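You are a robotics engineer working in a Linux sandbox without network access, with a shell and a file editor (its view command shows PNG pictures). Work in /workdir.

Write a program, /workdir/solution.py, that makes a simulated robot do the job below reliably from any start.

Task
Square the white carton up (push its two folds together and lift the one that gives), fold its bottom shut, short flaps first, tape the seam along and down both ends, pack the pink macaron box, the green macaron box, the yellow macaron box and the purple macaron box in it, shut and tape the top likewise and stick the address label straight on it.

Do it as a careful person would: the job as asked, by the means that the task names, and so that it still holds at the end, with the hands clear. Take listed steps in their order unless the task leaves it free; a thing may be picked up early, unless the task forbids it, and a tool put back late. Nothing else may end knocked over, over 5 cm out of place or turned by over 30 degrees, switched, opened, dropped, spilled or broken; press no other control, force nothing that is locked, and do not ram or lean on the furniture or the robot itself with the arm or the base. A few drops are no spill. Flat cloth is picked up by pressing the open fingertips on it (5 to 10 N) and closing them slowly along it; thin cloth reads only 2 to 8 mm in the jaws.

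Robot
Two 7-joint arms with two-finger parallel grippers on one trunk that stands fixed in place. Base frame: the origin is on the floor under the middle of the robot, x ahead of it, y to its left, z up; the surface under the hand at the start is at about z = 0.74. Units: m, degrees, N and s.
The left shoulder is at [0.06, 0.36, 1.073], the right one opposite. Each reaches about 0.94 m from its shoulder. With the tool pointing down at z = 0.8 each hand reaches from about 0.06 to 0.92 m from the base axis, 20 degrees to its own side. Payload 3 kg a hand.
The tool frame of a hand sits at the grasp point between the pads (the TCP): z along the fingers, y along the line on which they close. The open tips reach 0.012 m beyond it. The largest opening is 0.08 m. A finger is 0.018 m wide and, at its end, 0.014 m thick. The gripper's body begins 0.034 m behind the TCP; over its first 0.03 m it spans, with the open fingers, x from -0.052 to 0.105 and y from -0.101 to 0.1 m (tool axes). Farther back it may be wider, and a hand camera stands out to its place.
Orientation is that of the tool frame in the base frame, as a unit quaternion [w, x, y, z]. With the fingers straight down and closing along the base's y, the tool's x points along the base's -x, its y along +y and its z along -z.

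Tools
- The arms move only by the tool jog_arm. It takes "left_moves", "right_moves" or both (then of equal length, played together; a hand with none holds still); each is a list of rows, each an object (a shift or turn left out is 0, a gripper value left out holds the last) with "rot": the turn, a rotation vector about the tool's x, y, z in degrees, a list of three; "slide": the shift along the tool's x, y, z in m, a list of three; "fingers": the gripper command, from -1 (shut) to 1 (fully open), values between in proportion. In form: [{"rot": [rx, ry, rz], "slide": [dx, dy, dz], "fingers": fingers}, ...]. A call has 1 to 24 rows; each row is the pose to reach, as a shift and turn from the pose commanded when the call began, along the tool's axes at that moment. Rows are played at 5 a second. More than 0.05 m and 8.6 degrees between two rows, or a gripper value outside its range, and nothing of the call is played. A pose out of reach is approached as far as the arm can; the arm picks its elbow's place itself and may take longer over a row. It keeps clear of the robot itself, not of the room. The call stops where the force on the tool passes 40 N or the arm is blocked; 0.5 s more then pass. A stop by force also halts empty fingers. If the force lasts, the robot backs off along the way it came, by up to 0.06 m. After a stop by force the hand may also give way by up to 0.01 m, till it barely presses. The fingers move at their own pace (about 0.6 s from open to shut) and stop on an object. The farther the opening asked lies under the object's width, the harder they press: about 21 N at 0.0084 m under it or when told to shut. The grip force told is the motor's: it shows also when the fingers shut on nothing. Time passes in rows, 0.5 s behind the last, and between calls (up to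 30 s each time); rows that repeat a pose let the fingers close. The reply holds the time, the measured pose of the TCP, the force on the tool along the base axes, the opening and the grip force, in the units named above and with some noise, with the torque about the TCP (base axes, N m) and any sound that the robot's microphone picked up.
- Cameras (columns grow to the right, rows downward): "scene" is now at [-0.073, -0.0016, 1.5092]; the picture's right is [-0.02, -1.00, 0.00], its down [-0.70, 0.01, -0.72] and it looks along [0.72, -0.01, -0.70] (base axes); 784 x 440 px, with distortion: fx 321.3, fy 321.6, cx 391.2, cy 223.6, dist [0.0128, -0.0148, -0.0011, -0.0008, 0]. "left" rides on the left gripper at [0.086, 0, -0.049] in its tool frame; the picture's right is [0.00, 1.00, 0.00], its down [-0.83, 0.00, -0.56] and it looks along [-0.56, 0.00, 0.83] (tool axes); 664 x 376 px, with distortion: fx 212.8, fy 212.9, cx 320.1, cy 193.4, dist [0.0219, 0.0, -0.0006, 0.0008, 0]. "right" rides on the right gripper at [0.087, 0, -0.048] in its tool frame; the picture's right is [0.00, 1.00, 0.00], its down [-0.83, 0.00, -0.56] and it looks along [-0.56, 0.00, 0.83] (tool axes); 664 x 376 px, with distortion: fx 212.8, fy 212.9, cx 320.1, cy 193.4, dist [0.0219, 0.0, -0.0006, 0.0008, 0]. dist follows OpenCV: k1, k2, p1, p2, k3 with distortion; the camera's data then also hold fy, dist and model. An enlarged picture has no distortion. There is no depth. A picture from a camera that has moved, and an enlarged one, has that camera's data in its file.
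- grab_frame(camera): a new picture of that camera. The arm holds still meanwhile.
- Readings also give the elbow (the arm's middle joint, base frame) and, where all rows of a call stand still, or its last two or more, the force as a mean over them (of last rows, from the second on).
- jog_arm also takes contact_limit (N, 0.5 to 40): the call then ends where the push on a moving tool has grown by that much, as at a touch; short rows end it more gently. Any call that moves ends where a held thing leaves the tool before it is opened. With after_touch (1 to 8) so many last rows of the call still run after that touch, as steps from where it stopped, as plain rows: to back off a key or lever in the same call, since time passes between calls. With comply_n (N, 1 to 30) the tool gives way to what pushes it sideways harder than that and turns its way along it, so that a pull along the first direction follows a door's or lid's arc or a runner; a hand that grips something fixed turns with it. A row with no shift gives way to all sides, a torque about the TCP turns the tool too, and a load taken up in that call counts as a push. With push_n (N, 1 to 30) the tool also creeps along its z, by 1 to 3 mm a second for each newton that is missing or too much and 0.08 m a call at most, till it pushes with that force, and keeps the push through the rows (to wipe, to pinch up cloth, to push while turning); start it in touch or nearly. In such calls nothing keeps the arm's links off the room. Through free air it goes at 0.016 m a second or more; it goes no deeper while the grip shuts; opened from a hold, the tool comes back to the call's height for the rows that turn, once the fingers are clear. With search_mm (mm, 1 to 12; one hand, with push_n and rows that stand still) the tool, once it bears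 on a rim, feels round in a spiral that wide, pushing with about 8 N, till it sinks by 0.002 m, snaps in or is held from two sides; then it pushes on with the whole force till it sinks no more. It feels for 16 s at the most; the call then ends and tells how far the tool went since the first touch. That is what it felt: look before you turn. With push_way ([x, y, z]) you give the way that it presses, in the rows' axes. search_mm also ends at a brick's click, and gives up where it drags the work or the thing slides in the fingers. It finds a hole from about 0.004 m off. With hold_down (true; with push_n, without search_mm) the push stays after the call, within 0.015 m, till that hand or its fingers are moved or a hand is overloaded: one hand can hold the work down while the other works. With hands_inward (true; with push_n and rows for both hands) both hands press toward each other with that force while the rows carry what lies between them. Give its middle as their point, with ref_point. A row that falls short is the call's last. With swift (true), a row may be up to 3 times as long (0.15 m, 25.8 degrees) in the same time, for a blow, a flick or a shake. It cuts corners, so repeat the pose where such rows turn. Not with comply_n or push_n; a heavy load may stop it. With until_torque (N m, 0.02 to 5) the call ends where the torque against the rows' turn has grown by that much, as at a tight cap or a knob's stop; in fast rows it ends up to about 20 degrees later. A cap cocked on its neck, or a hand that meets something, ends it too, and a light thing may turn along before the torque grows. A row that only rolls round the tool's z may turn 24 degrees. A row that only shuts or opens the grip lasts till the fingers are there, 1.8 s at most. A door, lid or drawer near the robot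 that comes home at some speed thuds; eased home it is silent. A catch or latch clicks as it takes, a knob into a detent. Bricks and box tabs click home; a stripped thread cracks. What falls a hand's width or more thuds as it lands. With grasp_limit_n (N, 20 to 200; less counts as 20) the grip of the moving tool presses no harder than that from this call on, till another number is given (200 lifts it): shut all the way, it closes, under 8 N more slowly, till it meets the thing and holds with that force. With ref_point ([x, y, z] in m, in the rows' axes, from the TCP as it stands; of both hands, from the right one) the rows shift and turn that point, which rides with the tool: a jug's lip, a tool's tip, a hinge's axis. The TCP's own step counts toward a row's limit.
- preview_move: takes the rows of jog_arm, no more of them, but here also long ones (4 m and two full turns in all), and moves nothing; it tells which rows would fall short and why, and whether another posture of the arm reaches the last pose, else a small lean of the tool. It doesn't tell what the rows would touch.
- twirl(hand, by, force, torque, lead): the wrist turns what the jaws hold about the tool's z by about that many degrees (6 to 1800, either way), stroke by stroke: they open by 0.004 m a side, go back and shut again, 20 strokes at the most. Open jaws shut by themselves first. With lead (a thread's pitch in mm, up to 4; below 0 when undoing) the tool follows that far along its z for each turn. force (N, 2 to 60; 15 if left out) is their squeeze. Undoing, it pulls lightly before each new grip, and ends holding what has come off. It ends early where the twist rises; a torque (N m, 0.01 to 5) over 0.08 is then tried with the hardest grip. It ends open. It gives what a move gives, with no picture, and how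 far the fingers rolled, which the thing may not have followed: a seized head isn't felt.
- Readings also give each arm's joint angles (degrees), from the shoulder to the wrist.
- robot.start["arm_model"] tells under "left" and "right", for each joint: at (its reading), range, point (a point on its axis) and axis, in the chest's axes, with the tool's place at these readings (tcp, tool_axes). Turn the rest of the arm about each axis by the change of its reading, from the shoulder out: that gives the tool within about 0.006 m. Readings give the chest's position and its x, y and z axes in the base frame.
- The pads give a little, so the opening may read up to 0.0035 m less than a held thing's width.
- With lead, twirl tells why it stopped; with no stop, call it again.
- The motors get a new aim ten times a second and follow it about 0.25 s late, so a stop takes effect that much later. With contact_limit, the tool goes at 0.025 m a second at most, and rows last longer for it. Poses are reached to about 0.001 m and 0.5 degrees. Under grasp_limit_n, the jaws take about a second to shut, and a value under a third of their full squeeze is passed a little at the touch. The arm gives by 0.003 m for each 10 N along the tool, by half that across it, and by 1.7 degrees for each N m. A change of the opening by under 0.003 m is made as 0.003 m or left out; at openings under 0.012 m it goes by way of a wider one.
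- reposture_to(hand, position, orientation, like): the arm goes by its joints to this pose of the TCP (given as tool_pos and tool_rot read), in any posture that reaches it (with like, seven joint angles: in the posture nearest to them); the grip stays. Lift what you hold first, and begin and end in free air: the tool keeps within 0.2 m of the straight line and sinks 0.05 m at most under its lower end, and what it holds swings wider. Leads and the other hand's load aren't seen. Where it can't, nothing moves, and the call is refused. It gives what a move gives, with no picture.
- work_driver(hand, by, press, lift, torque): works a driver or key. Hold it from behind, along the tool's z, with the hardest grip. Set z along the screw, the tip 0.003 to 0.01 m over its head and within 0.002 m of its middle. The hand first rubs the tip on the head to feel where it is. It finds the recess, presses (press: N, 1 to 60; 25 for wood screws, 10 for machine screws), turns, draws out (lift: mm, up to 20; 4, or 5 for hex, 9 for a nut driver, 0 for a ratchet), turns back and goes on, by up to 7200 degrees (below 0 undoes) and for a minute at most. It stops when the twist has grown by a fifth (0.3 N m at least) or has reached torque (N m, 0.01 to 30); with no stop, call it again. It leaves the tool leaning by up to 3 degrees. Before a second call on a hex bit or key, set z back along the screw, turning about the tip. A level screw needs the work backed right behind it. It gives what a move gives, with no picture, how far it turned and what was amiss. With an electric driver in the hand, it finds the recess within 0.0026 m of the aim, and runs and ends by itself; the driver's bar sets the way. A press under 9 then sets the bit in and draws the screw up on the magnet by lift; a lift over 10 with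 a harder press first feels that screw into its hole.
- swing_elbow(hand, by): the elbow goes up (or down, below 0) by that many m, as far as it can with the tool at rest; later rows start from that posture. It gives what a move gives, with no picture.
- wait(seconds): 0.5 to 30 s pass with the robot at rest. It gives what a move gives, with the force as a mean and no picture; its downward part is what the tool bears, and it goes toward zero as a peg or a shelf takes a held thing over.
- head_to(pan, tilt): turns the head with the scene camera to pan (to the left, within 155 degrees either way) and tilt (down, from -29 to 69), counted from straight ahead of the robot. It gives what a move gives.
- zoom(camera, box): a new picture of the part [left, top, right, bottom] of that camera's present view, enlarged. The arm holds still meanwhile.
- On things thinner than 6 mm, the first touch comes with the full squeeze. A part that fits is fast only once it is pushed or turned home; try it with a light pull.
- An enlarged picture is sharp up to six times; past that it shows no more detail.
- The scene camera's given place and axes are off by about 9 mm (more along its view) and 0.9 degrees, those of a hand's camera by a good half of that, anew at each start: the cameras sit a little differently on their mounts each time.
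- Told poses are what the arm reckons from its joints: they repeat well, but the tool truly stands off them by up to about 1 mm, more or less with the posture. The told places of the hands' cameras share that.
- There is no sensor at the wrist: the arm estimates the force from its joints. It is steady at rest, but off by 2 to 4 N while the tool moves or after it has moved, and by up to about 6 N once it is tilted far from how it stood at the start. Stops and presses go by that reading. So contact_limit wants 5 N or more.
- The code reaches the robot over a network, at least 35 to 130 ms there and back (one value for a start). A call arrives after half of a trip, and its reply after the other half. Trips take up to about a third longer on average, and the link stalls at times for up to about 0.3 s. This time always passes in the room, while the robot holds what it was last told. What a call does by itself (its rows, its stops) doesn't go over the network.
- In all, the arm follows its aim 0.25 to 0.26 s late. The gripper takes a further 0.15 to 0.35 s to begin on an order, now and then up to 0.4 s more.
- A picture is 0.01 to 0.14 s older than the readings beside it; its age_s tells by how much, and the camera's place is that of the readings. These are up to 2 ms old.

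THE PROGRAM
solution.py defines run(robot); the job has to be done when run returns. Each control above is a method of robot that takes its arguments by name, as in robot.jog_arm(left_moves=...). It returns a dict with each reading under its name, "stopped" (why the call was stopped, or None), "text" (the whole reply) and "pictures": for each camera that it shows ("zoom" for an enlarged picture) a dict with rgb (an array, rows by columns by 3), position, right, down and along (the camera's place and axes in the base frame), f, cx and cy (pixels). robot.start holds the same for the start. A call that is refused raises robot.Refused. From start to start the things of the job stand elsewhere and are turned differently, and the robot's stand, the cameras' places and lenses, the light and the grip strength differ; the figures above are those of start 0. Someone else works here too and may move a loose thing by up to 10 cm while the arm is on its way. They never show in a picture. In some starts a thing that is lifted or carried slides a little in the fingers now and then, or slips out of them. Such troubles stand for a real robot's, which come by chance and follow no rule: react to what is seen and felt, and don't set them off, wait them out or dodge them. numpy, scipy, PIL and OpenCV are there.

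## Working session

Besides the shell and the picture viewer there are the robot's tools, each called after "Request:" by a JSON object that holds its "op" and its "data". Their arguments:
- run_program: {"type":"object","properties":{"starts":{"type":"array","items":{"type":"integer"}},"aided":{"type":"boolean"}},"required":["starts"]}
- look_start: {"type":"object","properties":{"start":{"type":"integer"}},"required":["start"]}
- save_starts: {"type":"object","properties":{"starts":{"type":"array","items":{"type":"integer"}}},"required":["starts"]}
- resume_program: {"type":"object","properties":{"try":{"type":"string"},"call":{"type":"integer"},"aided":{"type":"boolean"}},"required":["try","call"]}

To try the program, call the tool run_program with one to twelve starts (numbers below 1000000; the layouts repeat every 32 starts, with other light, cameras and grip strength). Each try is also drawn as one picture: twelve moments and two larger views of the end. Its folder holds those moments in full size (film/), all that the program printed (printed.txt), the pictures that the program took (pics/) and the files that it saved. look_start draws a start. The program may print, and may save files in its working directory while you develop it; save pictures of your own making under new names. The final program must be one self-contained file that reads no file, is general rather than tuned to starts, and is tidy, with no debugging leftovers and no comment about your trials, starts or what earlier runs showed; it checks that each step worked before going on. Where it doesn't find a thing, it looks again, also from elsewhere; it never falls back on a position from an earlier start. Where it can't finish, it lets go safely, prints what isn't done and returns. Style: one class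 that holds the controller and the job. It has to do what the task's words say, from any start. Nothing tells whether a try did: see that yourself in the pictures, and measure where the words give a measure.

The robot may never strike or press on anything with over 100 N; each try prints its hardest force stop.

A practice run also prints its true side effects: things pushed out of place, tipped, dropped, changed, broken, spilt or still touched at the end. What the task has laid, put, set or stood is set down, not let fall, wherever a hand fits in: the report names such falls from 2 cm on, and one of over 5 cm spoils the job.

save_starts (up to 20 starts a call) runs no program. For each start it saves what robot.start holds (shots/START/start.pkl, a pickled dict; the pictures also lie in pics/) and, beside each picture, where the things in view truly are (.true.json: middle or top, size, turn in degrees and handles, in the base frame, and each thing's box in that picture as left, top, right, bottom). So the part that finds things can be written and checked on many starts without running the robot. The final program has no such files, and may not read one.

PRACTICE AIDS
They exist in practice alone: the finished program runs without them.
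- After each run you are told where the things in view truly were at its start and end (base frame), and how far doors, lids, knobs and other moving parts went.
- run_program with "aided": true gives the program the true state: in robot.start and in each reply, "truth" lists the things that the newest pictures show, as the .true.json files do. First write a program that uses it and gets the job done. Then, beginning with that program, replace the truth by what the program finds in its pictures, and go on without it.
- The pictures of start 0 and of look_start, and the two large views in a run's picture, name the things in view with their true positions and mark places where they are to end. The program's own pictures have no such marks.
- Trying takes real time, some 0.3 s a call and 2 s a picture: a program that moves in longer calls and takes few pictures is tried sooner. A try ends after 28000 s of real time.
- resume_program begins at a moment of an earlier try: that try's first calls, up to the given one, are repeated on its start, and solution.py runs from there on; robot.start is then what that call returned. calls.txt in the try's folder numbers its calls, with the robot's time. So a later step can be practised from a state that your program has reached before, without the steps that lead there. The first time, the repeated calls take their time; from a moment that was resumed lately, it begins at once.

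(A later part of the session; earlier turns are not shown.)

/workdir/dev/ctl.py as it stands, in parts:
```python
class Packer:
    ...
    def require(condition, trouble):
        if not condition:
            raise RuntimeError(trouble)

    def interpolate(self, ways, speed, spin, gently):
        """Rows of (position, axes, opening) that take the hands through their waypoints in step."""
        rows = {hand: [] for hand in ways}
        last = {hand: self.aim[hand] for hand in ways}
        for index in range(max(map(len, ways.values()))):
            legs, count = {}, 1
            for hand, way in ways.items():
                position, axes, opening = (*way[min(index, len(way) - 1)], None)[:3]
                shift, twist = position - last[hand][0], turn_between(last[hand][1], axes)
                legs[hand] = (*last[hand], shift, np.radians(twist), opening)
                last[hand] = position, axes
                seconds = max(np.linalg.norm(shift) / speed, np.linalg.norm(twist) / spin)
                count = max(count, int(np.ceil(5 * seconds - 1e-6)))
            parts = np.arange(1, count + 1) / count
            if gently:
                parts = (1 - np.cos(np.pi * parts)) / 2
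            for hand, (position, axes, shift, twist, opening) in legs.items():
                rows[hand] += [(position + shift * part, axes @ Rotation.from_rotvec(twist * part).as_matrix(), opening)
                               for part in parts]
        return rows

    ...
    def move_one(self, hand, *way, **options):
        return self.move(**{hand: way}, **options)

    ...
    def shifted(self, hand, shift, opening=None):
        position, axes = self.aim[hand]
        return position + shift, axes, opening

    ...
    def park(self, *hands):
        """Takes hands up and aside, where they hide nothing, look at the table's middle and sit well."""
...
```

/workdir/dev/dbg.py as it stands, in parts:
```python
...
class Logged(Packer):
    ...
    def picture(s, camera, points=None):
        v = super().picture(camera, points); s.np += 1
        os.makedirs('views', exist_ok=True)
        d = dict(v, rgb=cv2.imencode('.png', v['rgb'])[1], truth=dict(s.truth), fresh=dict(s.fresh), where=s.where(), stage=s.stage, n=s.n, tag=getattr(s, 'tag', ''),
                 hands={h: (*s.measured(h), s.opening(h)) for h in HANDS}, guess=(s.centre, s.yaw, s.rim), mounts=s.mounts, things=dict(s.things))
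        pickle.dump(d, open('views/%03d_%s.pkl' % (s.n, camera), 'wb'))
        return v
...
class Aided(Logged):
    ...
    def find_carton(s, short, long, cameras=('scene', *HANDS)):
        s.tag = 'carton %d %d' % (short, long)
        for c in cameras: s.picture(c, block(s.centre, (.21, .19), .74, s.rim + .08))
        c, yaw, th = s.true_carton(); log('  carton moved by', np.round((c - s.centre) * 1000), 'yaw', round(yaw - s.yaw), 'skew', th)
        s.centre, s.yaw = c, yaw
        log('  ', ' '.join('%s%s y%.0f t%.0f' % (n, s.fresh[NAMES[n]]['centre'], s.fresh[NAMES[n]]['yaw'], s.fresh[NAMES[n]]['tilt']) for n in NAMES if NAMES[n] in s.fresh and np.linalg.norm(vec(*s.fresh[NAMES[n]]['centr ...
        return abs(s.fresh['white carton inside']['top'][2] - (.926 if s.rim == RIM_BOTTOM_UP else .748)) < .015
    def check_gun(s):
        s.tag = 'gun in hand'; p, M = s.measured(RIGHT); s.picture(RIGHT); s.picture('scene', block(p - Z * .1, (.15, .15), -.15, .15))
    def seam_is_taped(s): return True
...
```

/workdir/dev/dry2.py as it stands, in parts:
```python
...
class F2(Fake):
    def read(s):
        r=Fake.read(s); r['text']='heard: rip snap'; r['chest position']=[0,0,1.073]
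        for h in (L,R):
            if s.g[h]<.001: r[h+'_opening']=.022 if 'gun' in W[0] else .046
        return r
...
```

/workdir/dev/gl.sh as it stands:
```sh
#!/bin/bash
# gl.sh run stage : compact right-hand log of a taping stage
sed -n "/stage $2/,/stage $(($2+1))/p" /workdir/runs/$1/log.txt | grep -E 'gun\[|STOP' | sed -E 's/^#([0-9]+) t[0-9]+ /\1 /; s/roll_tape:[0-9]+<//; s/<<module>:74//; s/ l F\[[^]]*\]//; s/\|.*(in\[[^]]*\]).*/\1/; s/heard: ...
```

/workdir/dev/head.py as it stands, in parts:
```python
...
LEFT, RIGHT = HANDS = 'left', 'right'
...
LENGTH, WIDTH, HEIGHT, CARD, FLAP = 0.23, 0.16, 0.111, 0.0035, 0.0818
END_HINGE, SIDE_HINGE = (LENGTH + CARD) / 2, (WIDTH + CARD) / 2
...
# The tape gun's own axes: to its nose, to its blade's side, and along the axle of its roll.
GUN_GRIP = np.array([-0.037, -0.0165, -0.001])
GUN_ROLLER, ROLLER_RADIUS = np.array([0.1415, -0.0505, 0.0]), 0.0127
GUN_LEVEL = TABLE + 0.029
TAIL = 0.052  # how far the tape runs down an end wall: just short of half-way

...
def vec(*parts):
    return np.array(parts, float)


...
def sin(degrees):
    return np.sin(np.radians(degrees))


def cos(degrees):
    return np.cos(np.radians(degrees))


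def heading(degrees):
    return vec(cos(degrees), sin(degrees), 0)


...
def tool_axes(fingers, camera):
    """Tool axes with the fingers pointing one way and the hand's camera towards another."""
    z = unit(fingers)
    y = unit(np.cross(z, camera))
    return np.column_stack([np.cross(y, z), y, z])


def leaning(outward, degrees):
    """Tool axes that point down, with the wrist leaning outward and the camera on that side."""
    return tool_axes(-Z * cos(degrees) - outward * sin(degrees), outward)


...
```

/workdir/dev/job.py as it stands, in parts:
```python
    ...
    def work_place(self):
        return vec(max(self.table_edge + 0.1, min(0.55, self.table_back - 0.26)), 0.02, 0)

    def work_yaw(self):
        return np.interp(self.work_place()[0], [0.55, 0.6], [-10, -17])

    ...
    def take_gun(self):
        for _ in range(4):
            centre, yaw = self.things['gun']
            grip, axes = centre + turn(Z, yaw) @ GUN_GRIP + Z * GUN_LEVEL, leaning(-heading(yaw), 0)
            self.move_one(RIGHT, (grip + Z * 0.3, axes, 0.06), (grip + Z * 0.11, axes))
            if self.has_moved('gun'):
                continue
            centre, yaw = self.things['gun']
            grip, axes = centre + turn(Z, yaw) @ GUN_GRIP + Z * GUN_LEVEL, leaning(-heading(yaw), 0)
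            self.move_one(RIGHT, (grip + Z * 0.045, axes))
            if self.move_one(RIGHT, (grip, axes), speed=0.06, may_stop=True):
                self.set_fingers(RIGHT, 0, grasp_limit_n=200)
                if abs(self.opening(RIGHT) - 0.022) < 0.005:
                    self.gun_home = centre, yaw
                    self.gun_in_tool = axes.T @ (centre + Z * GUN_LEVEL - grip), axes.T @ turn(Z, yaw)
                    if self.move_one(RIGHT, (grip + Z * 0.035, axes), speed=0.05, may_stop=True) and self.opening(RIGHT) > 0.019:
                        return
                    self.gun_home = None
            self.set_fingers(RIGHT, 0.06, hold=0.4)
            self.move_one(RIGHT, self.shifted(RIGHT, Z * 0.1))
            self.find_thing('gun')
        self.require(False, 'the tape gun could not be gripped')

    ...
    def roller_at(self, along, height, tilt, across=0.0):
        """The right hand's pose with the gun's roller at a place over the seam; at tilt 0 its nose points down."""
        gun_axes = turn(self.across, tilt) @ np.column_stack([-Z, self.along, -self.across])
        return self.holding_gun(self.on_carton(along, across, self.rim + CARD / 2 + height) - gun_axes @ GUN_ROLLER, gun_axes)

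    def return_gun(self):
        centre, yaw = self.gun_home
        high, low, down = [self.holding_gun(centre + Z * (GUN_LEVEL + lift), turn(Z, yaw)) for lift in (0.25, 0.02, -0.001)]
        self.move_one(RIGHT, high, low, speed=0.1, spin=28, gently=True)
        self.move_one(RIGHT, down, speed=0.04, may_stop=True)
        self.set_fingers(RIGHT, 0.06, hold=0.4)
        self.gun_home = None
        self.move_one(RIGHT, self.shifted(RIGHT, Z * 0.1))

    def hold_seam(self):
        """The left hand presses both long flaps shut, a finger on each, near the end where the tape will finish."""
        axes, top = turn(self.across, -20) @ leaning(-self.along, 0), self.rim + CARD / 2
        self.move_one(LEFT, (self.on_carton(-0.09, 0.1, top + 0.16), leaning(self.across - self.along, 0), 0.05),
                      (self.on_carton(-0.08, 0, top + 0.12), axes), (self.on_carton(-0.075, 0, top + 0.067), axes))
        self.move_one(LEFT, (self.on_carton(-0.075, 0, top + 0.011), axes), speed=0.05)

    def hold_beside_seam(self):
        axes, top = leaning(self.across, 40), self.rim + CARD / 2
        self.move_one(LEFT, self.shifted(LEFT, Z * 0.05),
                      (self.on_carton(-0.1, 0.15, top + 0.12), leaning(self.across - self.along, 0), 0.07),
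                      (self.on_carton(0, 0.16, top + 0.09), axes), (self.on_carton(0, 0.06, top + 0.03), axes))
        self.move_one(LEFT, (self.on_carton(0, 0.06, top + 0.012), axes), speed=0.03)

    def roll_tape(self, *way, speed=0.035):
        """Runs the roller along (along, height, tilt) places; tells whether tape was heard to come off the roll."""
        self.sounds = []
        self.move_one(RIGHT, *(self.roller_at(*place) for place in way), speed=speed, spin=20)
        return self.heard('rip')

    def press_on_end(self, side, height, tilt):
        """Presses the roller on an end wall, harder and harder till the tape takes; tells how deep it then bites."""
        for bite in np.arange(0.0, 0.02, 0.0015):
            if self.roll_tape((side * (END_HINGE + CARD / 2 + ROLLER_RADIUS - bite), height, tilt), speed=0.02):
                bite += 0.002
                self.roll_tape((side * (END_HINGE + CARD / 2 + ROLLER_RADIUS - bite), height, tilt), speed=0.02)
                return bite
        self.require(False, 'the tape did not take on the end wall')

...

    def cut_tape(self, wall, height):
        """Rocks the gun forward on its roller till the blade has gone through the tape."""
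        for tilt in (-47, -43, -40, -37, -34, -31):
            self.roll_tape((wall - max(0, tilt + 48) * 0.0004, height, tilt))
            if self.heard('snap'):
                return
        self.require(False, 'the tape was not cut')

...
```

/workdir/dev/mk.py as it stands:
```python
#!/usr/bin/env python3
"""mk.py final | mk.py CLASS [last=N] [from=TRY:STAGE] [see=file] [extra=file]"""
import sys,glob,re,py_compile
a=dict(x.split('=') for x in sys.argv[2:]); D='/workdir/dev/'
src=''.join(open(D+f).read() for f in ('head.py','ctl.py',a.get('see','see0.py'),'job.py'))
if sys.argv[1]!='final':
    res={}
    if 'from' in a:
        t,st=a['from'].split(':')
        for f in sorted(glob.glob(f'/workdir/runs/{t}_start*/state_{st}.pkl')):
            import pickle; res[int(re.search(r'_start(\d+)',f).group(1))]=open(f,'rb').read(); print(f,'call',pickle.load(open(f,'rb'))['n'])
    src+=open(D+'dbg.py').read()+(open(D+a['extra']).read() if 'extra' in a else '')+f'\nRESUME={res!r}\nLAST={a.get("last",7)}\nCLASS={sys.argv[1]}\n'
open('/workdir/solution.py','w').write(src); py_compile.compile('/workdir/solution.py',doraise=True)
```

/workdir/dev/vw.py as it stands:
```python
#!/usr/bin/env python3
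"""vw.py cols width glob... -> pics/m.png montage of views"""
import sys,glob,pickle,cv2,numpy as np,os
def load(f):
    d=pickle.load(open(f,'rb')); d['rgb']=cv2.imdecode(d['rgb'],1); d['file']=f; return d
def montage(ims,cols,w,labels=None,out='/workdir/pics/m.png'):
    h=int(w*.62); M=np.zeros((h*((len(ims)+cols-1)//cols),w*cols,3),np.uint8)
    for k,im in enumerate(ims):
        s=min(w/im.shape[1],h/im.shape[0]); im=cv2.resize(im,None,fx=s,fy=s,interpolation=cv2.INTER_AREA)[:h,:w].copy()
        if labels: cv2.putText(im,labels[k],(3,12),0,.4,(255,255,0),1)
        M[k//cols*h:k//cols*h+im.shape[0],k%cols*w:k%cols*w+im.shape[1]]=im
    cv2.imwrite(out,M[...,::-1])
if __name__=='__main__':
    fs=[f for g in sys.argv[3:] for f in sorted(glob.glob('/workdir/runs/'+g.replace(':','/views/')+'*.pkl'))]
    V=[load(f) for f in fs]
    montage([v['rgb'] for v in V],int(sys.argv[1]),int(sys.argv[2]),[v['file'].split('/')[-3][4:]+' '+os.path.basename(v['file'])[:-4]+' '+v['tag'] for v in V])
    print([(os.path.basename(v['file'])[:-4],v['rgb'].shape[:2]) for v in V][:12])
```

View /workdir/pics/m.png

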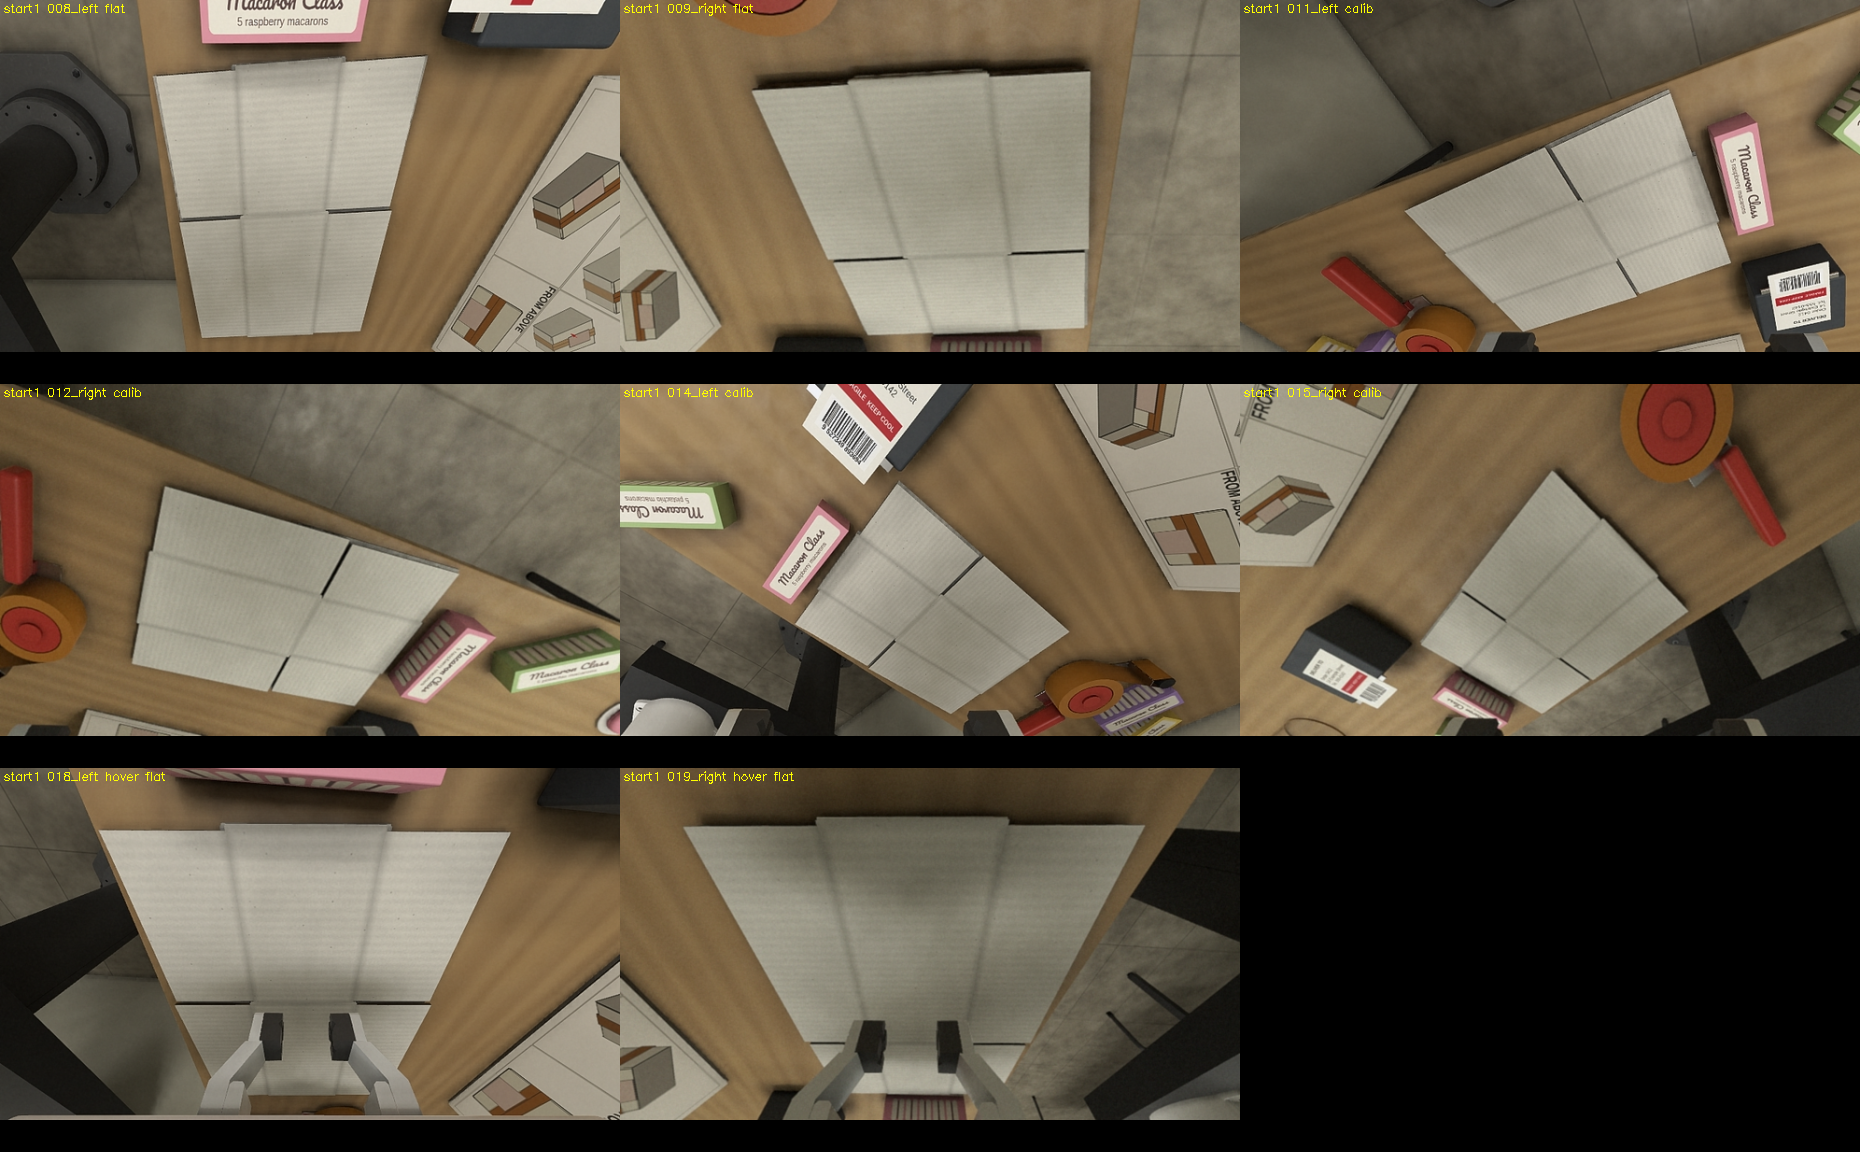

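```bash
cd /workdir/dev; cp job.py job_027.bak; python3 - <<'E'
import re
s=open('ctl.py').read()
s=s.replace("seconds = max(np.linalg.norm(shift) / speed, np.linalg.norm(twist) / spin)","seconds = max(np.linalg.norm(shift) / speed, np.linalg.norm(twist) / spin) * (np.pi / 2 if gently else 1)")
open('ctl.py','w').write(s)
s=open('head.py').read()
s=s.replace("GUN_GRIP = np.array([-0.037, -0.0165, -0.001])","GUN_GRIP, GUN_LEAN = np.array([-0.039, -0.0165, 0.004]), -14")
s=s.replace("TAIL = 0.052","TAIL = 0.05")
open('head.py','w').write(s)
s=open('job.py').read()
s=s.replace("leaning(-heading(yaw), 0)\n","leaning(-heading(yaw), GUN_LEAN)\n")
s=s.replace("speed=0.1, spin=28, gently=True","speed=0.16, gently=True")
s=s.replace("""        return vec(max(self.table_edge + 0.1, min(0.55, self.table_back - 0.26)), 0.02, 0)""","""        return vec(max(self.table_edge + 0.09, min(0.58, self.table_back - 0.29)), 0.02, 0)""")
s=s.replace("return np.interp(self.work_place()[0], [0.55, 0.6], [-10, -17])","return -23")
a=s.index("    def press_on_end"); b=s.index("    def cut_tape")
s=s[:a]+'''    def tape_end(self, side, start, finish, tilt):
        """Presses the roller on an end wall till the tape takes, and rolls it from one height to another."""
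        touch = END_HINGE + CARD / 2 + ROLLER_RADIUS
        for bite in np.arange(-0.001, 0.02, 0.0015):
            if self.roll_tape((side * (touch - bite), start, tilt), speed=0.02):
                wall = side * (touch - bite - 0.003)
                self.roll_tape((wall, start, tilt), speed=0.02)
                if self.roll_tape((wall, finish, tilt), speed=0.03):
                    return wall
        self.require(False, 'the tape did not take on the end wall')

    def round_corner(self, side, angles, tilts):
        """Carries the roller round an end of the seam, just clear of it; angle 0 is on the wall and 90 on top."""
        radius = ROLLER_RADIUS + 0.002
        self.roll_tape(*[(side * (END_HINGE + CARD / 2 + radius * cos(angle)), radius * sin(angle) - 0.002 * cos(angle), tilt)
                         for angle, tilt in zip(np.linspace(*angles, 5), np.linspace(*tilts, 5))])

    def tape_seam(self):
        """Lays one strip up the far end, along the seam and down the near end, and cuts it there.

        On the walls the gun points nearly straight at them: a side load on its nose would pry the grip open.
        """
        end, low, far_tilt, near_tilt = END_HINGE + CARD / 2, ROLLER_RADIUS - 0.003, 50, -78
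        self.hold_seam()
        self.require(self.find_carton(90, 90, [RIGHT]), 'the flaps are not held shut')
        self.take_gun()
        self.move_one(RIGHT, self.shifted(RIGHT, Z * 0.19), speed=0.11, gently=True)
        self.move_one(RIGHT, self.roller_at(end, 0.07, 10, -0.15), self.roller_at(end + 0.025, 0.05, 10), speed=0.125, spin=38, gently=True)
        self.check_gun()
        self.move_one(RIGHT, self.roller_at(end + 0.025, 0.01, far_tilt), self.roller_at(end + 0.02, -TAIL, far_tilt), speed=0.08, spin=30)
        self.tape_end(1, -TAIL, -0.005, far_tilt)
        self.round_corner(1, (0, 90), (far_tilt, 5))
        self.require(self.roll_tape((end - 0.005, low, 3), (0.03, low, -5)), 'no tape ran along the seam')
        self.hold_beside_seam()
        self.require(self.roll_tape((-0.09, low + 0.0005, -12), (0.003 - end, low + 0.0015, -18), speed=0.04), 'no tape ran along the seam')
        self.round_corner(-1, (90, 0), (-20, near_tilt))
        self.roll_tape((-end - ROLLER_RADIUS - 0.002, -0.008, near_tilt))
        self.cut_tape(self.tape_end(-1, -0.008, -TAIL, near_tilt), -TAIL)
        self.move_one(RIGHT, self.roller_at(-end - 0.04, -TAIL, -40), self.roller_at(-end - 0.05, 0.04, -20), speed=0.1)
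        self.move_one(RIGHT, self.roller_at(-0.05, 0.08, 0, -0.1))
        self.return_gun()
        self.move_one(LEFT, self.shifted(LEFT, Z * 0.06 + self.across * 0.06))
        self.park()
        self.require(self.find_carton(90, 90) and self.seam_is_taped(), 'the tape does not hold the seam')

'''+s[b:]
s=s.replace("for tilt in (-47, -43, -40, -37, -34, -31):","for tilt in (-55, -47, -43, -40, -37, -34, -31):")
open('job.py','w').write(s)
E
./mk.py Aided; cat dryall.sh; ./dryall.sh 0 2 9 10 2>&1 | cut -c1-230 | head -90
```

```text
#!/bin/bash
cd /workdir/dev; echo $@ | tr ' ' '\n' | xargs -P2 -I{} sh -c 'python3 dry2.py {} > /tmp/dry{}.txt 2>&1'; for n in $@; do echo == $n; grep -v repost /tmp/dry$n.txt | grep -v "^The carton\|^sim time\|^packing"| uniq | cut -c1-200|head -6; done
== 0
== 2
2 roll_tape:560<round_corner:577 !! call 74 clear (0.084, 1, 27, 0) r err 0.000 lim (2, 5) low 0.953 q[ 35 -10  27 156 162  67 -47]
2 roll_tape:560<round_corner:577 !! call 75 clear (0.144, 0, 28, 12) r err 0.001 lim (0, 5) low 0.894 q[ 41  -1  25 156 164  69 -71]
2 roll_tape:560<tape_seam:599 !! call 76 clear (0.177, 0, 28, 12) r err 0.000 lim (0, 5) low 0.888 q[ 41   0  25 156 164  69 -72]
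2 roll_tape:560<tape_end:567 !! call 77 clear (0.177, 0, 28, 12) r err 0.000 lim (0, 5) low 0.888 q[ 41   0  24 156 164  69 -72]
2 roll_tape:560<tape_end:569 !! call 78 clear (0.176, 0, 28, 12) r err 0.000 lim (1, 5) low 0.888 q[ 41   0  24 156 163  70 -72]
2 roll_tape:560<tape_end:570 !! call 79 clear (0.178, 0, 4, 14) r err 0.000 lim (1, 5) low 0.846 q[ 36   9  27 155 161  75 -77]
== 9
== 10
relocated purple (array([ 0.782, -0.38 ,  0.   ]), -86.0)
2 roll_tape:560<round_corner:577 !! call 84 clear (0.151, 0, 27, 12) r err 0.000 lim (4, 5) low 0.894 q[ 34   1  28 154 160  68 -70]
2 roll_tape:560<tape_seam:599 !! call 85 clear (0.181, 0, 4, 14) r err 0.000 lim (5, 5) low 0.888 q[ 33   2  28 154 159  69 -71]
2 roll_tape:560<tape_end:567 !! call 86 clear (0.18, 0, 4, 14) r err 0.000 lim (5, 5) low 0.888 q[ 33   2  28 153 159  69 -71]
2 roll_tape:560<tape_end:569 !! call 87 clear (0.177, 0, 4, 14) r err 0.000 lim (5, 5) low 0.888 q[ 33   2  28 153 159  69 -70]
2 roll_tape:560<tape_end:570 !! call 88 clear (0.178, 0, 4, 14) r err 0.000 lim (5, 5) low 0.846 q[ 28  11  31 152 157  74 -77]
```

```bash
cd /workdir/dev; cat > x1.py <<'E'
class X1(Aided):
    def calibrate(s):
        super().calibrate(); s.tag = 'trunk'
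        s.move_one(LEFT, (vec(.4, .3, 1.0), tool_axes(vec(-.25, -.5, -.8), vec(.6, .8, 0)))); s.picture(LEFT); s.park()
E
./mk.py X1 last=2 extra=x1.py
```

```text
(no output)
```

Request:
{"op": "run_program", "data": {"starts": [0,2,13], "aided": true}}

```text
start 0: the program ran to its end; ended at 246 s after 136 calls; force stops 0; side effects: none; picture: runs/028_start0/film.png
truly, at the start (base frame, m): white carton middle [0.615, 0.119, 0.742], turned -71.0 degrees; pink macaron box middle [0.623, 0.31, 0.762], turned -176.0 degrees; white carton inside top [0.568, 0.103, 0.823], turned -71.0 degrees; green macaron box middle [0.604, 0.462, 0.762], turned -57.0 degrees; yellow macaron box middle [0.685, -0.491, 0.762], turned -63.0 degrees; purple macaron box middle [0.852, -0.442, 0.762], turned 114.0 degrees; address label middle [0.795, 0.37, 0.815], turned -111.0 degrees; white carton back bottom flap middle [0.575, -0.063, 0.751], turned to 0.0 degrees (shut 90.0, open 0.0); red tape gun middle [0.677, -0.237, 0.769], turned -3.0 degrees; white carton back wall middle [0.667, -0.032, 0.751], turned to 178.0 degrees (shut 90.0, open 0.0); white carton front bottom flap middle [0.524, 0.088, 0.742], turned to 0.0 degrees (shut 90.0, open 0.0); white carton left bottom flap middle [0.517, 0.123, 0.748], turned to 0.0 degrees (shut 90.0, open 0.0); white carton back top flap middle [0.758, -0.002, 0.751], turned to 0.0 degrees (shut 90.0, open 0.0); rose topped shell middle [0.62, 0.755, 0.76], turned -90.0 degrees; shell saucer middle [0.62, 0.755, 0.742], turned -90.0 degrees; white carton left wall middle [0.604, 0.152, 0.748], turned to 2.0 degrees (shut 90.0, open 0.0)
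truly, at the end (base frame, m): white carton middle [0.626, 0.095, 0.876], turned 160.0 degrees; pink macaron box middle [0.623, 0.31, 0.762], turned -176.0 degrees; white carton inside top [0.598, 0.018, 0.926], turned 160.0 degrees; green macaron box middle [0.604, 0.462, 0.762], turned -57.0 degrees; yellow macaron box middle [0.685, -0.491, 0.762], turned -63.0 degrees; purple macaron box middle [0.852, -0.442, 0.762], turned 114.0 degrees; address label middle [0.795, 0.37, 0.815], turned -111.0 degrees; white carton front bottom flap middle [0.612, 0.056, 0.932], turned to 90.2 degrees (shut 90.0, open 0.0); white carton right bottom flap middle [0.523, 0.043, 0.928], turned to 89.9 degrees (shut 90.0, open 0.0); white carton back bottom flap middle [0.578, -0.019, 0.932], turned to 90.0 degrees (shut 90.0, open 0.0); white carton back wall middle [0.564, -0.057, 0.876], turned to 92.4 degrees (shut 90.0, open 0.0); white carton right wall middle [0.485, 0.059, 0.876], turned to 87.6 degrees (shut 90.0, open 0.0); white carton left bottom flap middle [0.667, -0.006, 0.928], turned to 89.9 degrees (shut 90.0, open 0.0); white carton left wall middle [0.705, -0.021, 0.876], turned to 87.6 degrees (shut 90.0, open 0.0); red tape gun middle [0.679, -0.236, 0.769], turned -3.0 degrees; white carton right top flap middle [0.485, 0.059, 0.784], turned to 0.1 degrees (shut 90.0, open 0.0)
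truly, parts that move: white carton back bottom flap turns from 90 (shut) to 0 (open) degrees: 0 at the start, -78.6 to 90.3 on the way, 90 at the end; white carton back wall turns from 90 (shut) to 0 (open) degrees: 178 at the start, 53 to 178 on the way, 92.4 at the end; white carton front bottom flap turns from 90 (shut) to 0 (open) degrees: 0 at the start, -78.4 to 90.3 on the way, 90.2 at the end; white carton left bottom flap turns from 90 (shut) to 0 (open) degrees: 0 at the start, 0 to 119.5 on the way, 89.9 at the end; white carton back top flap turns from 90 (shut) to 0 (open) degrees: 0 at the start, -0.3 to 3 on the way, 1.1 at the end; white carton left wall turns from 90 (shut) to 0 (open) degrees: 2 at the start, 2 to 127 on the way, 87.6 at the end; white carton left top flap turns from 90 (shut) to 0 (open) degrees: 0 at the start, 0 to 0 on the way, 0 at the end; white carton front top flap turns from 90 (shut) to 0 (open) degrees: 0 at the start, -0.1 to 2.1 on the way, 0.4 at the end
Stopped because the tape was not cut. Not done: tape the bottom

start 2: the program ran to its end; ended at 243 s after 136 calls; force stops 0; side effects: none; picture: runs/028_start2/film.png
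truly, at the start (base frame, m): white carton middle [0.588, 0.138, 0.742], turned -77.0 degrees; pink macaron box middle [0.527, 0.317, 0.762], turned -11.0 degrees; white carton inside top [0.539, 0.127, 0.823], turned -77.0 degrees; green macaron box middle [0.498, 0.463, 0.762], turned -13.0 degrees; yellow macaron box middle [0.526, -0.461, 0.762], turned -39.0 degrees; purple macaron box middle [0.66, -0.462, 0.762], turned 112.0 degrees; address label middle [0.712, 0.384, 0.815], turned -105.0 degrees; white carton left bottom flap middle [0.49, 0.151, 0.748], turned to 0.0 degrees (shut 90.0, open 0.0); white carton left wall middle [0.58, 0.172, 0.748], turned to 2.0 degrees (shut 90.0, open 0.0); white carton front bottom flap middle [0.494, 0.116, 0.742], turned to 0.0 degrees (shut 90.0, open 0.0); red tape gun middle [0.665, -0.256, 0.769], turned 0.0 degrees; white carton left top flap middle [0.67, 0.193, 0.748], turned to 0.0 degrees (shut 90.0, open 0.0); white carton back wall middle [0.624, -0.018, 0.751], turned to 178.0 degrees (shut 90.0, open 0.0); white carton front top flap middle [0.681, 0.16, 0.742], turned to 0.0 degrees (shut 90.0, open 0.0); white carton back bottom flap middle [0.531, -0.04, 0.751], turned to 0.0 degrees (shut 90.0, open 0.0); label feeder middle [0.737, 0.378, 0.777], turned -105.0 degrees
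truly, at the end (base frame, m): white carton middle [0.559, 0.091, 0.876], turned 159.0 degrees; pink macaron box middle [0.527, 0.317, 0.762], turned -11.0 degrees; white carton inside top [0.529, 0.015, 0.926], turned 159.0 degrees; green macaron box middle [0.498, 0.463, 0.762], turned -13.0 degrees; yellow macaron box middle [0.526, -0.461, 0.762], turned -39.0 degrees; purple macaron box middle [0.66, -0.462, 0.762], turned 112.0 degrees; address label middle [0.712, 0.384, 0.815], turned -105.0 degrees; white carton front bottom flap middle [0.544, 0.053, 0.932], turned to 90.2 degrees (shut 90.0, open 0.0); white carton right bottom flap middle [0.455, 0.042, 0.928], turned to 89.9 degrees (shut 90.0, open 0.0); white carton back bottom flap middle [0.509, -0.021, 0.932], turned to 90.0 degrees (shut 90.0, open 0.0); white carton back wall middle [0.494, -0.059, 0.876], turned to 92.4 degrees (shut 90.0, open 0.0); white carton left bottom flap middle [0.598, -0.01, 0.928], turned to 89.9 degrees (shut 90.0, open 0.0); white carton right wall middle [0.417, 0.058, 0.876], turned to 87.6 degrees (shut 90.0, open 0.0); white carton left wall middle [0.635, -0.026, 0.876], turned to 87.6 degrees (shut 90.0, open 0.0); red tape gun middle [0.665, -0.255, 0.769], turned 0.0 degrees; white carton front top flap middle [0.559, 0.091, 0.78], turned to 1.1 degrees (shut 90.0, open 0.0)
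truly, parts that move: white carton left bottom flap turns from 90 (shut) to 0 (open) degrees: 0 at the start, 0 to 118.7 on the way, 89.9 at the end; white carton left wall turns from 90 (shut) to 0 (open) degrees: 2 at the start, 2 to 125.5 on the way, 87.6 at the end; white carton front bottom flap turns from 90 (shut) to 0 (open) degrees: 0 at the start, -78.7 to 90.3 on the way, 90.2 at the end; white carton left top flap turns from 90 (shut) to 0 (open) degrees: 0 at the start, 0 to 0 on the way, 0 at the end; white carton back wall turns from 90 (shut) to 0 (open) degrees: 178 at the start, 54.5 to 178 on the way, 92.4 at the end; white carton front top flap turns from 90 (shut) to 0 (open) degrees: 0 at the start, -0.3 to 1.7 on the way, 1.1 at the end; white carton back bottom flap turns from 90 (shut) to 0 (open) degrees: 0 at the start, -79.4 to 90.3 on the way, 90 at the end; white carton right bottom flap turns from 90 (shut) to 0 (open) degrees: -0 at the start, -0 to 124.6 on the way, 89.9 at the end
Stopped because the tape was not cut. Not done: tape the bottom

start 13: the program ran to its end; ended at 258 s after 139 calls; force stops 0; side effects: none; picture: runs/028_start13/film.png
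truly, at the start (base frame, m): white carton middle [0.695, 0.13, 0.742], turned -90.0 degrees; pink macaron box middle [0.796, 0.456, 0.762], turned -3.0 degrees; white carton inside top [0.645, 0.13, 0.823], turned -90.0 degrees; green macaron box middle [0.658, 0.355, 0.762], turned -176.0 degrees; yellow macaron box middle [0.835, -0.44, 0.762], turned -38.0 degrees; purple macaron box middle [0.728, -0.408, 0.762], turned 88.0 degrees; address label middle [0.805, 0.35, 0.815], turned -90.0 degrees; red tape gun middle [0.714, -0.251, 0.769], turned 2.0 degrees; white carton right bottom flap middle [0.603, -0.065, 0.745], turned to -0.0 degrees (shut 90.0, open 0.0); white carton back bottom flap middle [0.599, -0.03, 0.751], turned to 0.0 degrees (shut 90.0, open 0.0); white carton left bottom flap middle [0.602, 0.165, 0.748], turned to 0.0 degrees (shut 90.0, open 0.0); white carton right wall middle [0.695, -0.065, 0.745], turned to 2.0 degrees (shut 90.0, open 0.0); white carton back wall middle [0.695, -0.03, 0.751], turned to 178.0 degrees (shut 90.0, open 0.0); white carton front bottom flap middle [0.599, 0.13, 0.742], turned to 0.0 degrees (shut 90.0, open 0.0); white carton left wall middle [0.695, 0.165, 0.748], turned to 2.0 degrees (shut 90.0, open 0.0); white carton back top flap middle [0.791, -0.03, 0.751], turned to 0.0 degrees (shut 90.0, open 0.0)
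truly, at the end (base frame, m): white carton middle [0.62, 0.098, 0.876], turned 160.0 degrees; pink macaron box middle [0.796, 0.456, 0.762], turned -3.0 degrees; white carton inside top [0.592, 0.021, 0.926], turned 160.0 degrees; green macaron box middle [0.658, 0.355, 0.762], turned -176.0 degrees; yellow macaron box middle [0.835, -0.44, 0.762], turned -38.0 degrees; purple macaron box middle [0.728, -0.408, 0.762], turned 88.0 degrees; address label middle [0.805, 0.35, 0.815], turned -90.0 degrees; white carton front bottom flap middle [0.606, 0.06, 0.932], turned to 90.2 degrees (shut 90.0, open 0.0); white carton right bottom flap middle [0.517, 0.048, 0.928], turned to 89.9 degrees (shut 90.0, open 0.0); white carton back bottom flap middle [0.571, -0.015, 0.932], turned to 90.0 degrees (shut 90.0, open 0.0); white carton right wall middle [0.479, 0.063, 0.876], turned to 87.6 degrees (shut 90.0, open 0.0); white carton back wall middle [0.557, -0.053, 0.876], turned to 92.4 degrees (shut 90.0, open 0.0); white carton left bottom flap middle [0.661, -0.002, 0.928], turned to 89.9 degrees (shut 90.0, open 0.0); white carton left wall middle [0.698, -0.018, 0.876], turned to 87.6 degrees (shut 90.0, open 0.0); white carton front top flap middle [0.62, 0.098, 0.78], turned to 0.4 degrees (shut 90.0, open 0.0); white carton right top flap middle [0.479, 0.063, 0.784], turned to -0.0 degrees (shut 90.0, open 0.0)
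truly, parts that move: white carton right bottom flap turns from 90 (shut) to 0 (open) degrees: -0 at the start, -0 to 119.7 on the way, 89.9 at the end; white carton back bottom flap turns from 90 (shut) to 0 (open) degrees: 0 at the start, -78 to 90.3 on the way, 90 at the end; white carton left bottom flap turns from 90 (shut) to 0 (open) degrees: 0 at the start, 0 to 122.7 on the way, 89.9 at the end; white carton right wall turns from 90 (shut) to 0 (open) degrees: 2 at the start, 2 to 126.7 on the way, 87.6 at the end; white carton back wall turns from 90 (shut) to 0 (open) degrees: 178 at the start, 53.3 to 178 on the way, 92.4 at the end; white carton front bottom flap turns from 90 (shut) to 0 (open) degrees: 0 at the start, -78.7 to 90.2 on the way, 90.2 at the end; white carton left wall turns from 90 (shut) to 0 (open) degrees: 2 at the start, 2 to 126.7 on the way, 87.6 at the end; white carton back top flap turns from 90 (shut) to 0 (open) degrees: 0 at the start, 0 to 2.1 on the way, 1 at the end
Stopped because the tape was not cut. Not done: tape the bottom
```

```bash
cd /workdir/dev; ./gl.sh 028_start0 2 130 | sed -n 5,45p; echo; ./gl.sh 028_start2 2 130| sed -n 5,40p; ./vw.py 2 700 028_start0:01[89]_left 028_start0:1[0][0-9]_
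```

```text
103 tape_seam:592 R[863 -102 973] F[0 4 -4] o22 T[0.4 -0.2 -0.4] g21 gun[-2 1 0] t91 in[593  17 926]
104 tape_end:567 R[857 -100 973] F[-1 3 -4] o22 T[0.7 -0.3 -0.4] g21 gun[-1 1 0] t90 in[593  17 926]
105 tape_end:567 R[856 -100 973] F[2 2 -4] o22 T[0.7 -0.3 -0.6] g21 gun[-1 1 0] t91 in[593  17 926]
106 tape_end:567 R[856 -99 973] F[3 2 -5] o22 T[0.7 -0.5 -0.4] g21 gun[-2 1 -1] t90 rip in[593  17 926]
107 tape_end:569 R[853 -99 973] F[4 1 -4] o22 T[0.5 -0.8 -0.5] g21 gun[-1 2 1] t90 in[592  17 926]
108 tape_end:570 R[852 -99 1018] F[3 2 -5] o22 T[0.6 -0.6 -0.4] g21 gun[-2 2 1] t90 rip in[592  17 926]
109 round_corner:577 R[761 -58 1117] F[-1 3 -5] o22 T[0.9 -0.2 -0.2] g21 gun[-2 1 0] t91 rip in[593  17 926]
110 round_corner:577 R[743 -50 1124] F[0 4 -5] o22 T[1. 0. -0.3] g21 gun[-2 1 1] t91 in[593  17 926]
111 tape_seam:595 R[633 -3 1130] F[1 4 7] o22 T[0.8 0.2 -0.3] g20 gun[-2 1 0] t91 rip, rip in[593  17 926]
112 hold_beside_seam:552<tape_seam:596 L[612 73 964] F[-2 1 3] o70 r F[1 5 7] T[0.8 0. -0.3] g21 gun[-2 1 1] t91 in[593  17 926]
113 hold_beside_seam:555<tape_seam:596 L[613 73 948] F[-2 0 9] o70 r F[1 4 7] T[0.8 0. -0.3] g21 gun[-2 1 0] t91 in[593  17 926]
114 tape_seam:597 R[460 70 1129] F[0 3 2] o22 T[0.8 -0.2 -0.3] g21 gun[-2 1 0] t91 rip, rip, rip, rip in[593  17 926]
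115 round_corner:577 R[340 120 1057] F[-1 3 -4] o22 T[1. 0.2 0. ] g21 gun[-2 1 1] t90 in[593  17 926]
116 round_corner:577 R[310 133 1002] F[0 3 -4] o22 T[0.9 0.1 0.1] g21 gun[-2 1 1] t90 in[593  17 926]
117 tape_seam:599 R[309 133 996] F[0 2 -5] o22 T[0.8 0.2 0.1] g21 gun[-2 0 1] t90 in[593  17 926]
118 tape_end:567 R[310 133 995] F[0 2 -5] o22 T[0.8 0.2 0.2] g21 gun[-2 1 1] t90 in[593  17 926]
119 tape_end:567 R[310 133 996] F[-3 3 -4] o22 T[1. 0.3 0.1] g21 gun[-3 1 0] t90 in[593  17 926]
120 tape_end:567 R[312 132 996] F[-3 3 -5] o22 T[0.9 0.4 -0. ] g21 gun[-2 1 0] t90 rip in[594  17 926]
121 tape_end:569 R[315 131 996] F[-3 4 -5] o22 T[0.9 0.6 -0.3] g21 gun[-2 0 0] t90 in[597  17 926]
122 tape_end:570 R[315 131 954] F[-4 4 -4] o22 T[1.1 0.4 -0.2] g21 gun[-2 1 0] t90 rip in[598  17 926]
123 cut_tape:611 R[354 114 1014] F[-1 4 -6] o22 T[1. 0.2 -0.4] g21 gun[-3 0 1] t90 in[598  18 926]
124 cut_tape:611 R[371 107 1031] F[0 4 -6] o22 T[0.8 0.3 -0.3] g21 gun[-2 0 0] t91 in[598  18 926]
125 cut_tape:611 R[380 104 1038] F[0 3 -4] o22 T[0.7 0.3 -0. ] g21 gun[-2 0 0] t90 in[598  18 926]
126 cut_tape:611 R[386 101 1043] F[0 4 -4] o22 T[0.8 0.4 -0.1] g21 gun[-2 0 0] t91 in[598  18 926]
127 cut_tape:611 R[393 98 1048] F[0 4 -5] o22 T[0.7 0.2 -0.2] g21 gun[-3 0 0] t91 in[598  18 926]
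128 cut_tape:611 R[399 95 1052] F[-1 4 -4] o22 T[0.7 0.3 -0.3] g21 gun[-2 0 0] t91 in[598  18 926]
129 cut_tape:611 R[406 92 1055] F[-1 3 -5] o22 T[0.9 0.3 -0.4] g21 gun[-3 0 0] t91 in[598  18 926]
130 let_go:836 R[406 92 1155] F[0 3 -4] o22 T[0.8 0.3 -0.5] g21 gun[-2 0 0] t90 snap in[598  18 926]
131 return_gun:537<let_go:837 R[636 -251 1007] F[2 0 -4] o22 T[0.2 0.5 0.1] g21 gun[-2 1 8] t11 in[598  18 926]
132 return_gun:537<let_go:837 R[637 -251 794] F[3 0 -1] o22 T[0. -0.1 0.1] g21 gun[-2 1 6] t6 in[598  18 926]
133 return_gun:538<let_go:837 R[637 -251 774] F[0 0 2] o22 T[0.1 0.2 0. ] g21 gun[-1 2 1] t0 in[598  18 926]
134 return_gun:539<let_go:837 R[637 -251 774] F[1 0 0] o60 T[0.2 0.2 -0.1] g0 gun[-2 1 1] t0 in[598  18 926]

102 tape_seam:592 R[796 -105 974] F[-4 0 -4] o22 T[0.3 -0.2 -0.1] g31 gun[-1 2 0] t90 in[526  14 926]
103 tape_end:567 R[790 -102 974] F[-3 1 -5] o22 T[0.4 -0.3 -0.2] g31 gun[-1 1 0] t90 in[526  14 926]
104 tape_end:567 R[789 -102 973] F[-4 1 -6] o22 T[0.7 -0.5 -0.3] g31 gun[-1 1 0] t90 in[526  14 926]
105 tape_end:567 R[788 -102 974] F[-1 0 -6] o22 T[0.6 -0.6 -0.1] g31 gun[-1 1 0] t90 in[526  14 926]
106 tape_end:567 R[788 -102 974] F[1 -2 -6] o22 T[0.5 -1. -0.1] g31 gun[0 1 0] t90 rip in[526  14 926]
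107 tape_end:569 R[786 -102 974] F[5 -2 -6] o22 T[0.4 -1.2 -0.3] g31 gun[-1 1 0] t90 in[526  14 926]
108 tape_end:570 R[785 -102 1019] F[3 -2 -7] o22 T[0.2 -1. -0.3] g31 gun[0 2 0] t90 rip in[526  15 926]
109 round_corner:577 R[694 -62 1118] F[-2 0 -6] o22 T[0.7 -0.3 -0. ] g31 gun[-1 1 0] t90 in[526  15 926]
110 round_corner:577 R[676 -54 1126] F[0 -1 -5] o22 T[0.7 -0.2 0.1] g31 gun[-1 1 0] t90 in[526  15 926]
111 tape_seam:595 R[566 -7 1129] F[-3 0 2] o22 T[0.6 -0. -0.2] g31 gun[0 2 0] t91 rip, rip, rip in[526  15 926]
112 hold_beside_seam:552<tape_seam:596 L[546 71 963] F[0 -4 0] o70 T[0.7 0.1 0. ] g31 gun[0 1 0] t90 in[526  15 926]
113 hold_beside_seam:555<tape_seam:596 L[546 70 948] F[-2 -4 8] o70 T[0.8 0.2 -0.1] g31 gun[0 1 0] t90 in[526  15 926]
114 tape_seam:597 R[394 66 1128] F[-2 0 -1] o22 T[0.6 -0.2 -0.2] g31 gun[-1 1 0] t90 rip, rip, rip, rip in[526  15 926]
115 round_corner:577 R[274 117 1059] F[-3 0 -5] o22 T[0.7 0. -0.1] g31 gun[-1 1 0] t90 in[526  15 926]
116 round_corner:577 R[242 131 1004] F[-1 0 -6] o22 T[0.7 0.1 0.1] g31 gun[-1 0 0] t90 in[526  15 926]
117 tape_seam:599 R[243 130 998] F[-1 -1 -6] o22 T[0.8 0. 0. ] g32 gun[-1 1 0] t90 in[526  15 926]
118 tape_end:567 R[243 130 998] F[-2 -1 -6] o22 T[0.8 0. 0. ] g31 gun[-1 0 0] t90 in[526  15 926]
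119 tape_end:567 R[244 130 998] F[-4 1 -6] o22 T[0.7 0.2 -0.2] g31 gun[-1 1 0] t90 in[526  15 926]
120 tape_end:567 R[245 130 998] F[-6 2 -6] o22 T[0.8 0.4 -0.3] g31 gun[-1 0 0] t90 rip in[527  15 926]
121 tape_end:569 R[247 129 997] F[-7 3 -5] o22 T[0.7 0.4 -0.1] g31 gun[-1 1 0] t90 in[529  15 926]
122 tape_end:570 R[247 129 956] F[-7 1 -5] o22 T[0.6 0.4 0. ] g31 gun[-1 0 0] t90 rip in[529  15 926]
123 cut_tape:611 R[286 112 1016] F[-4 0 -6] o22 T[0.8 0.3 -0.2] g31 gun[-1 1 0] t90 in[530  15 926]
124 cut_tape:611 R[305 104 1033] F[-5 1 -6] o22 T[0.7 0.4 -0.4] g31 gun[-1 1 0] t90 in[530  15 926]
125 cut_tape:611 R[313 101 1039] F[-2 -2 -6] o22 T[0.8 0.2 -0.1] g31 gun[-1 0 0] t90 in[530  15 926]
126 cut_tape:611 R[319 98 1045] F[-4 1 -6] o22 T[0.8 0.1 -0.3] g31 gun[-1 0 -1] t90 in[530  15 926]
127 cut_tape:611 R[325 95 1049] F[-3 -2 -6] o22 T[0.7 0.1 -0.4] g31 gun[-1 1 0] t90 in[529  15 926]
128 cut_tape:611 R[333 92 1053] F[-2 0 -7] o22 T[0.7 0.1 -0.2] g31 gun[-1 0 0] t90 in[529  15 926]
129 cut_tape:611 R[340 89 1057] F[-3 0 -6] o22 T[0.7 0. -0.4] g31 gun[-1 0 0] t90 in[529  15 926]
130 let_go:836 R[340 89 1157] F[-3 -1 -6] o22 T[0.5 -0.1 -0.3] g31 gun[-1 1 0] t90 snap in[529  15 926]
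131 return_gun:537<let_go:837 R[625 -273 1023] F[1 2 -6] o22 T[-0.3 0.5 0.1] g31 gun[-1 1 0] t1 in[529  15 926]
132 return_gun:537<let_go:837 R[625 -272 792] F[-1 2 -4] o22 T[-0.1 0.1 0.1] g31 gun[-1 1 0] t1 in[529  15 926]
133 return_gun:538<let_go:837 R[625 -271 773] F[-1 1 -1] o22 T[-0.2 -0.3 0.2] g31 gun[-1 1 0] t0 in[529  15 926]
134 return_gun:539<let_go:837 R[625 -272 772] F[0 0 -1] o60 T[-0.1 -0.1 0.1] g0 gun[-1 0 -2] t0 in[529  15 926]
[('019_left', (377, 664)), ('101_right', (377, 664)), ('102_scene', (443, 784))]
```

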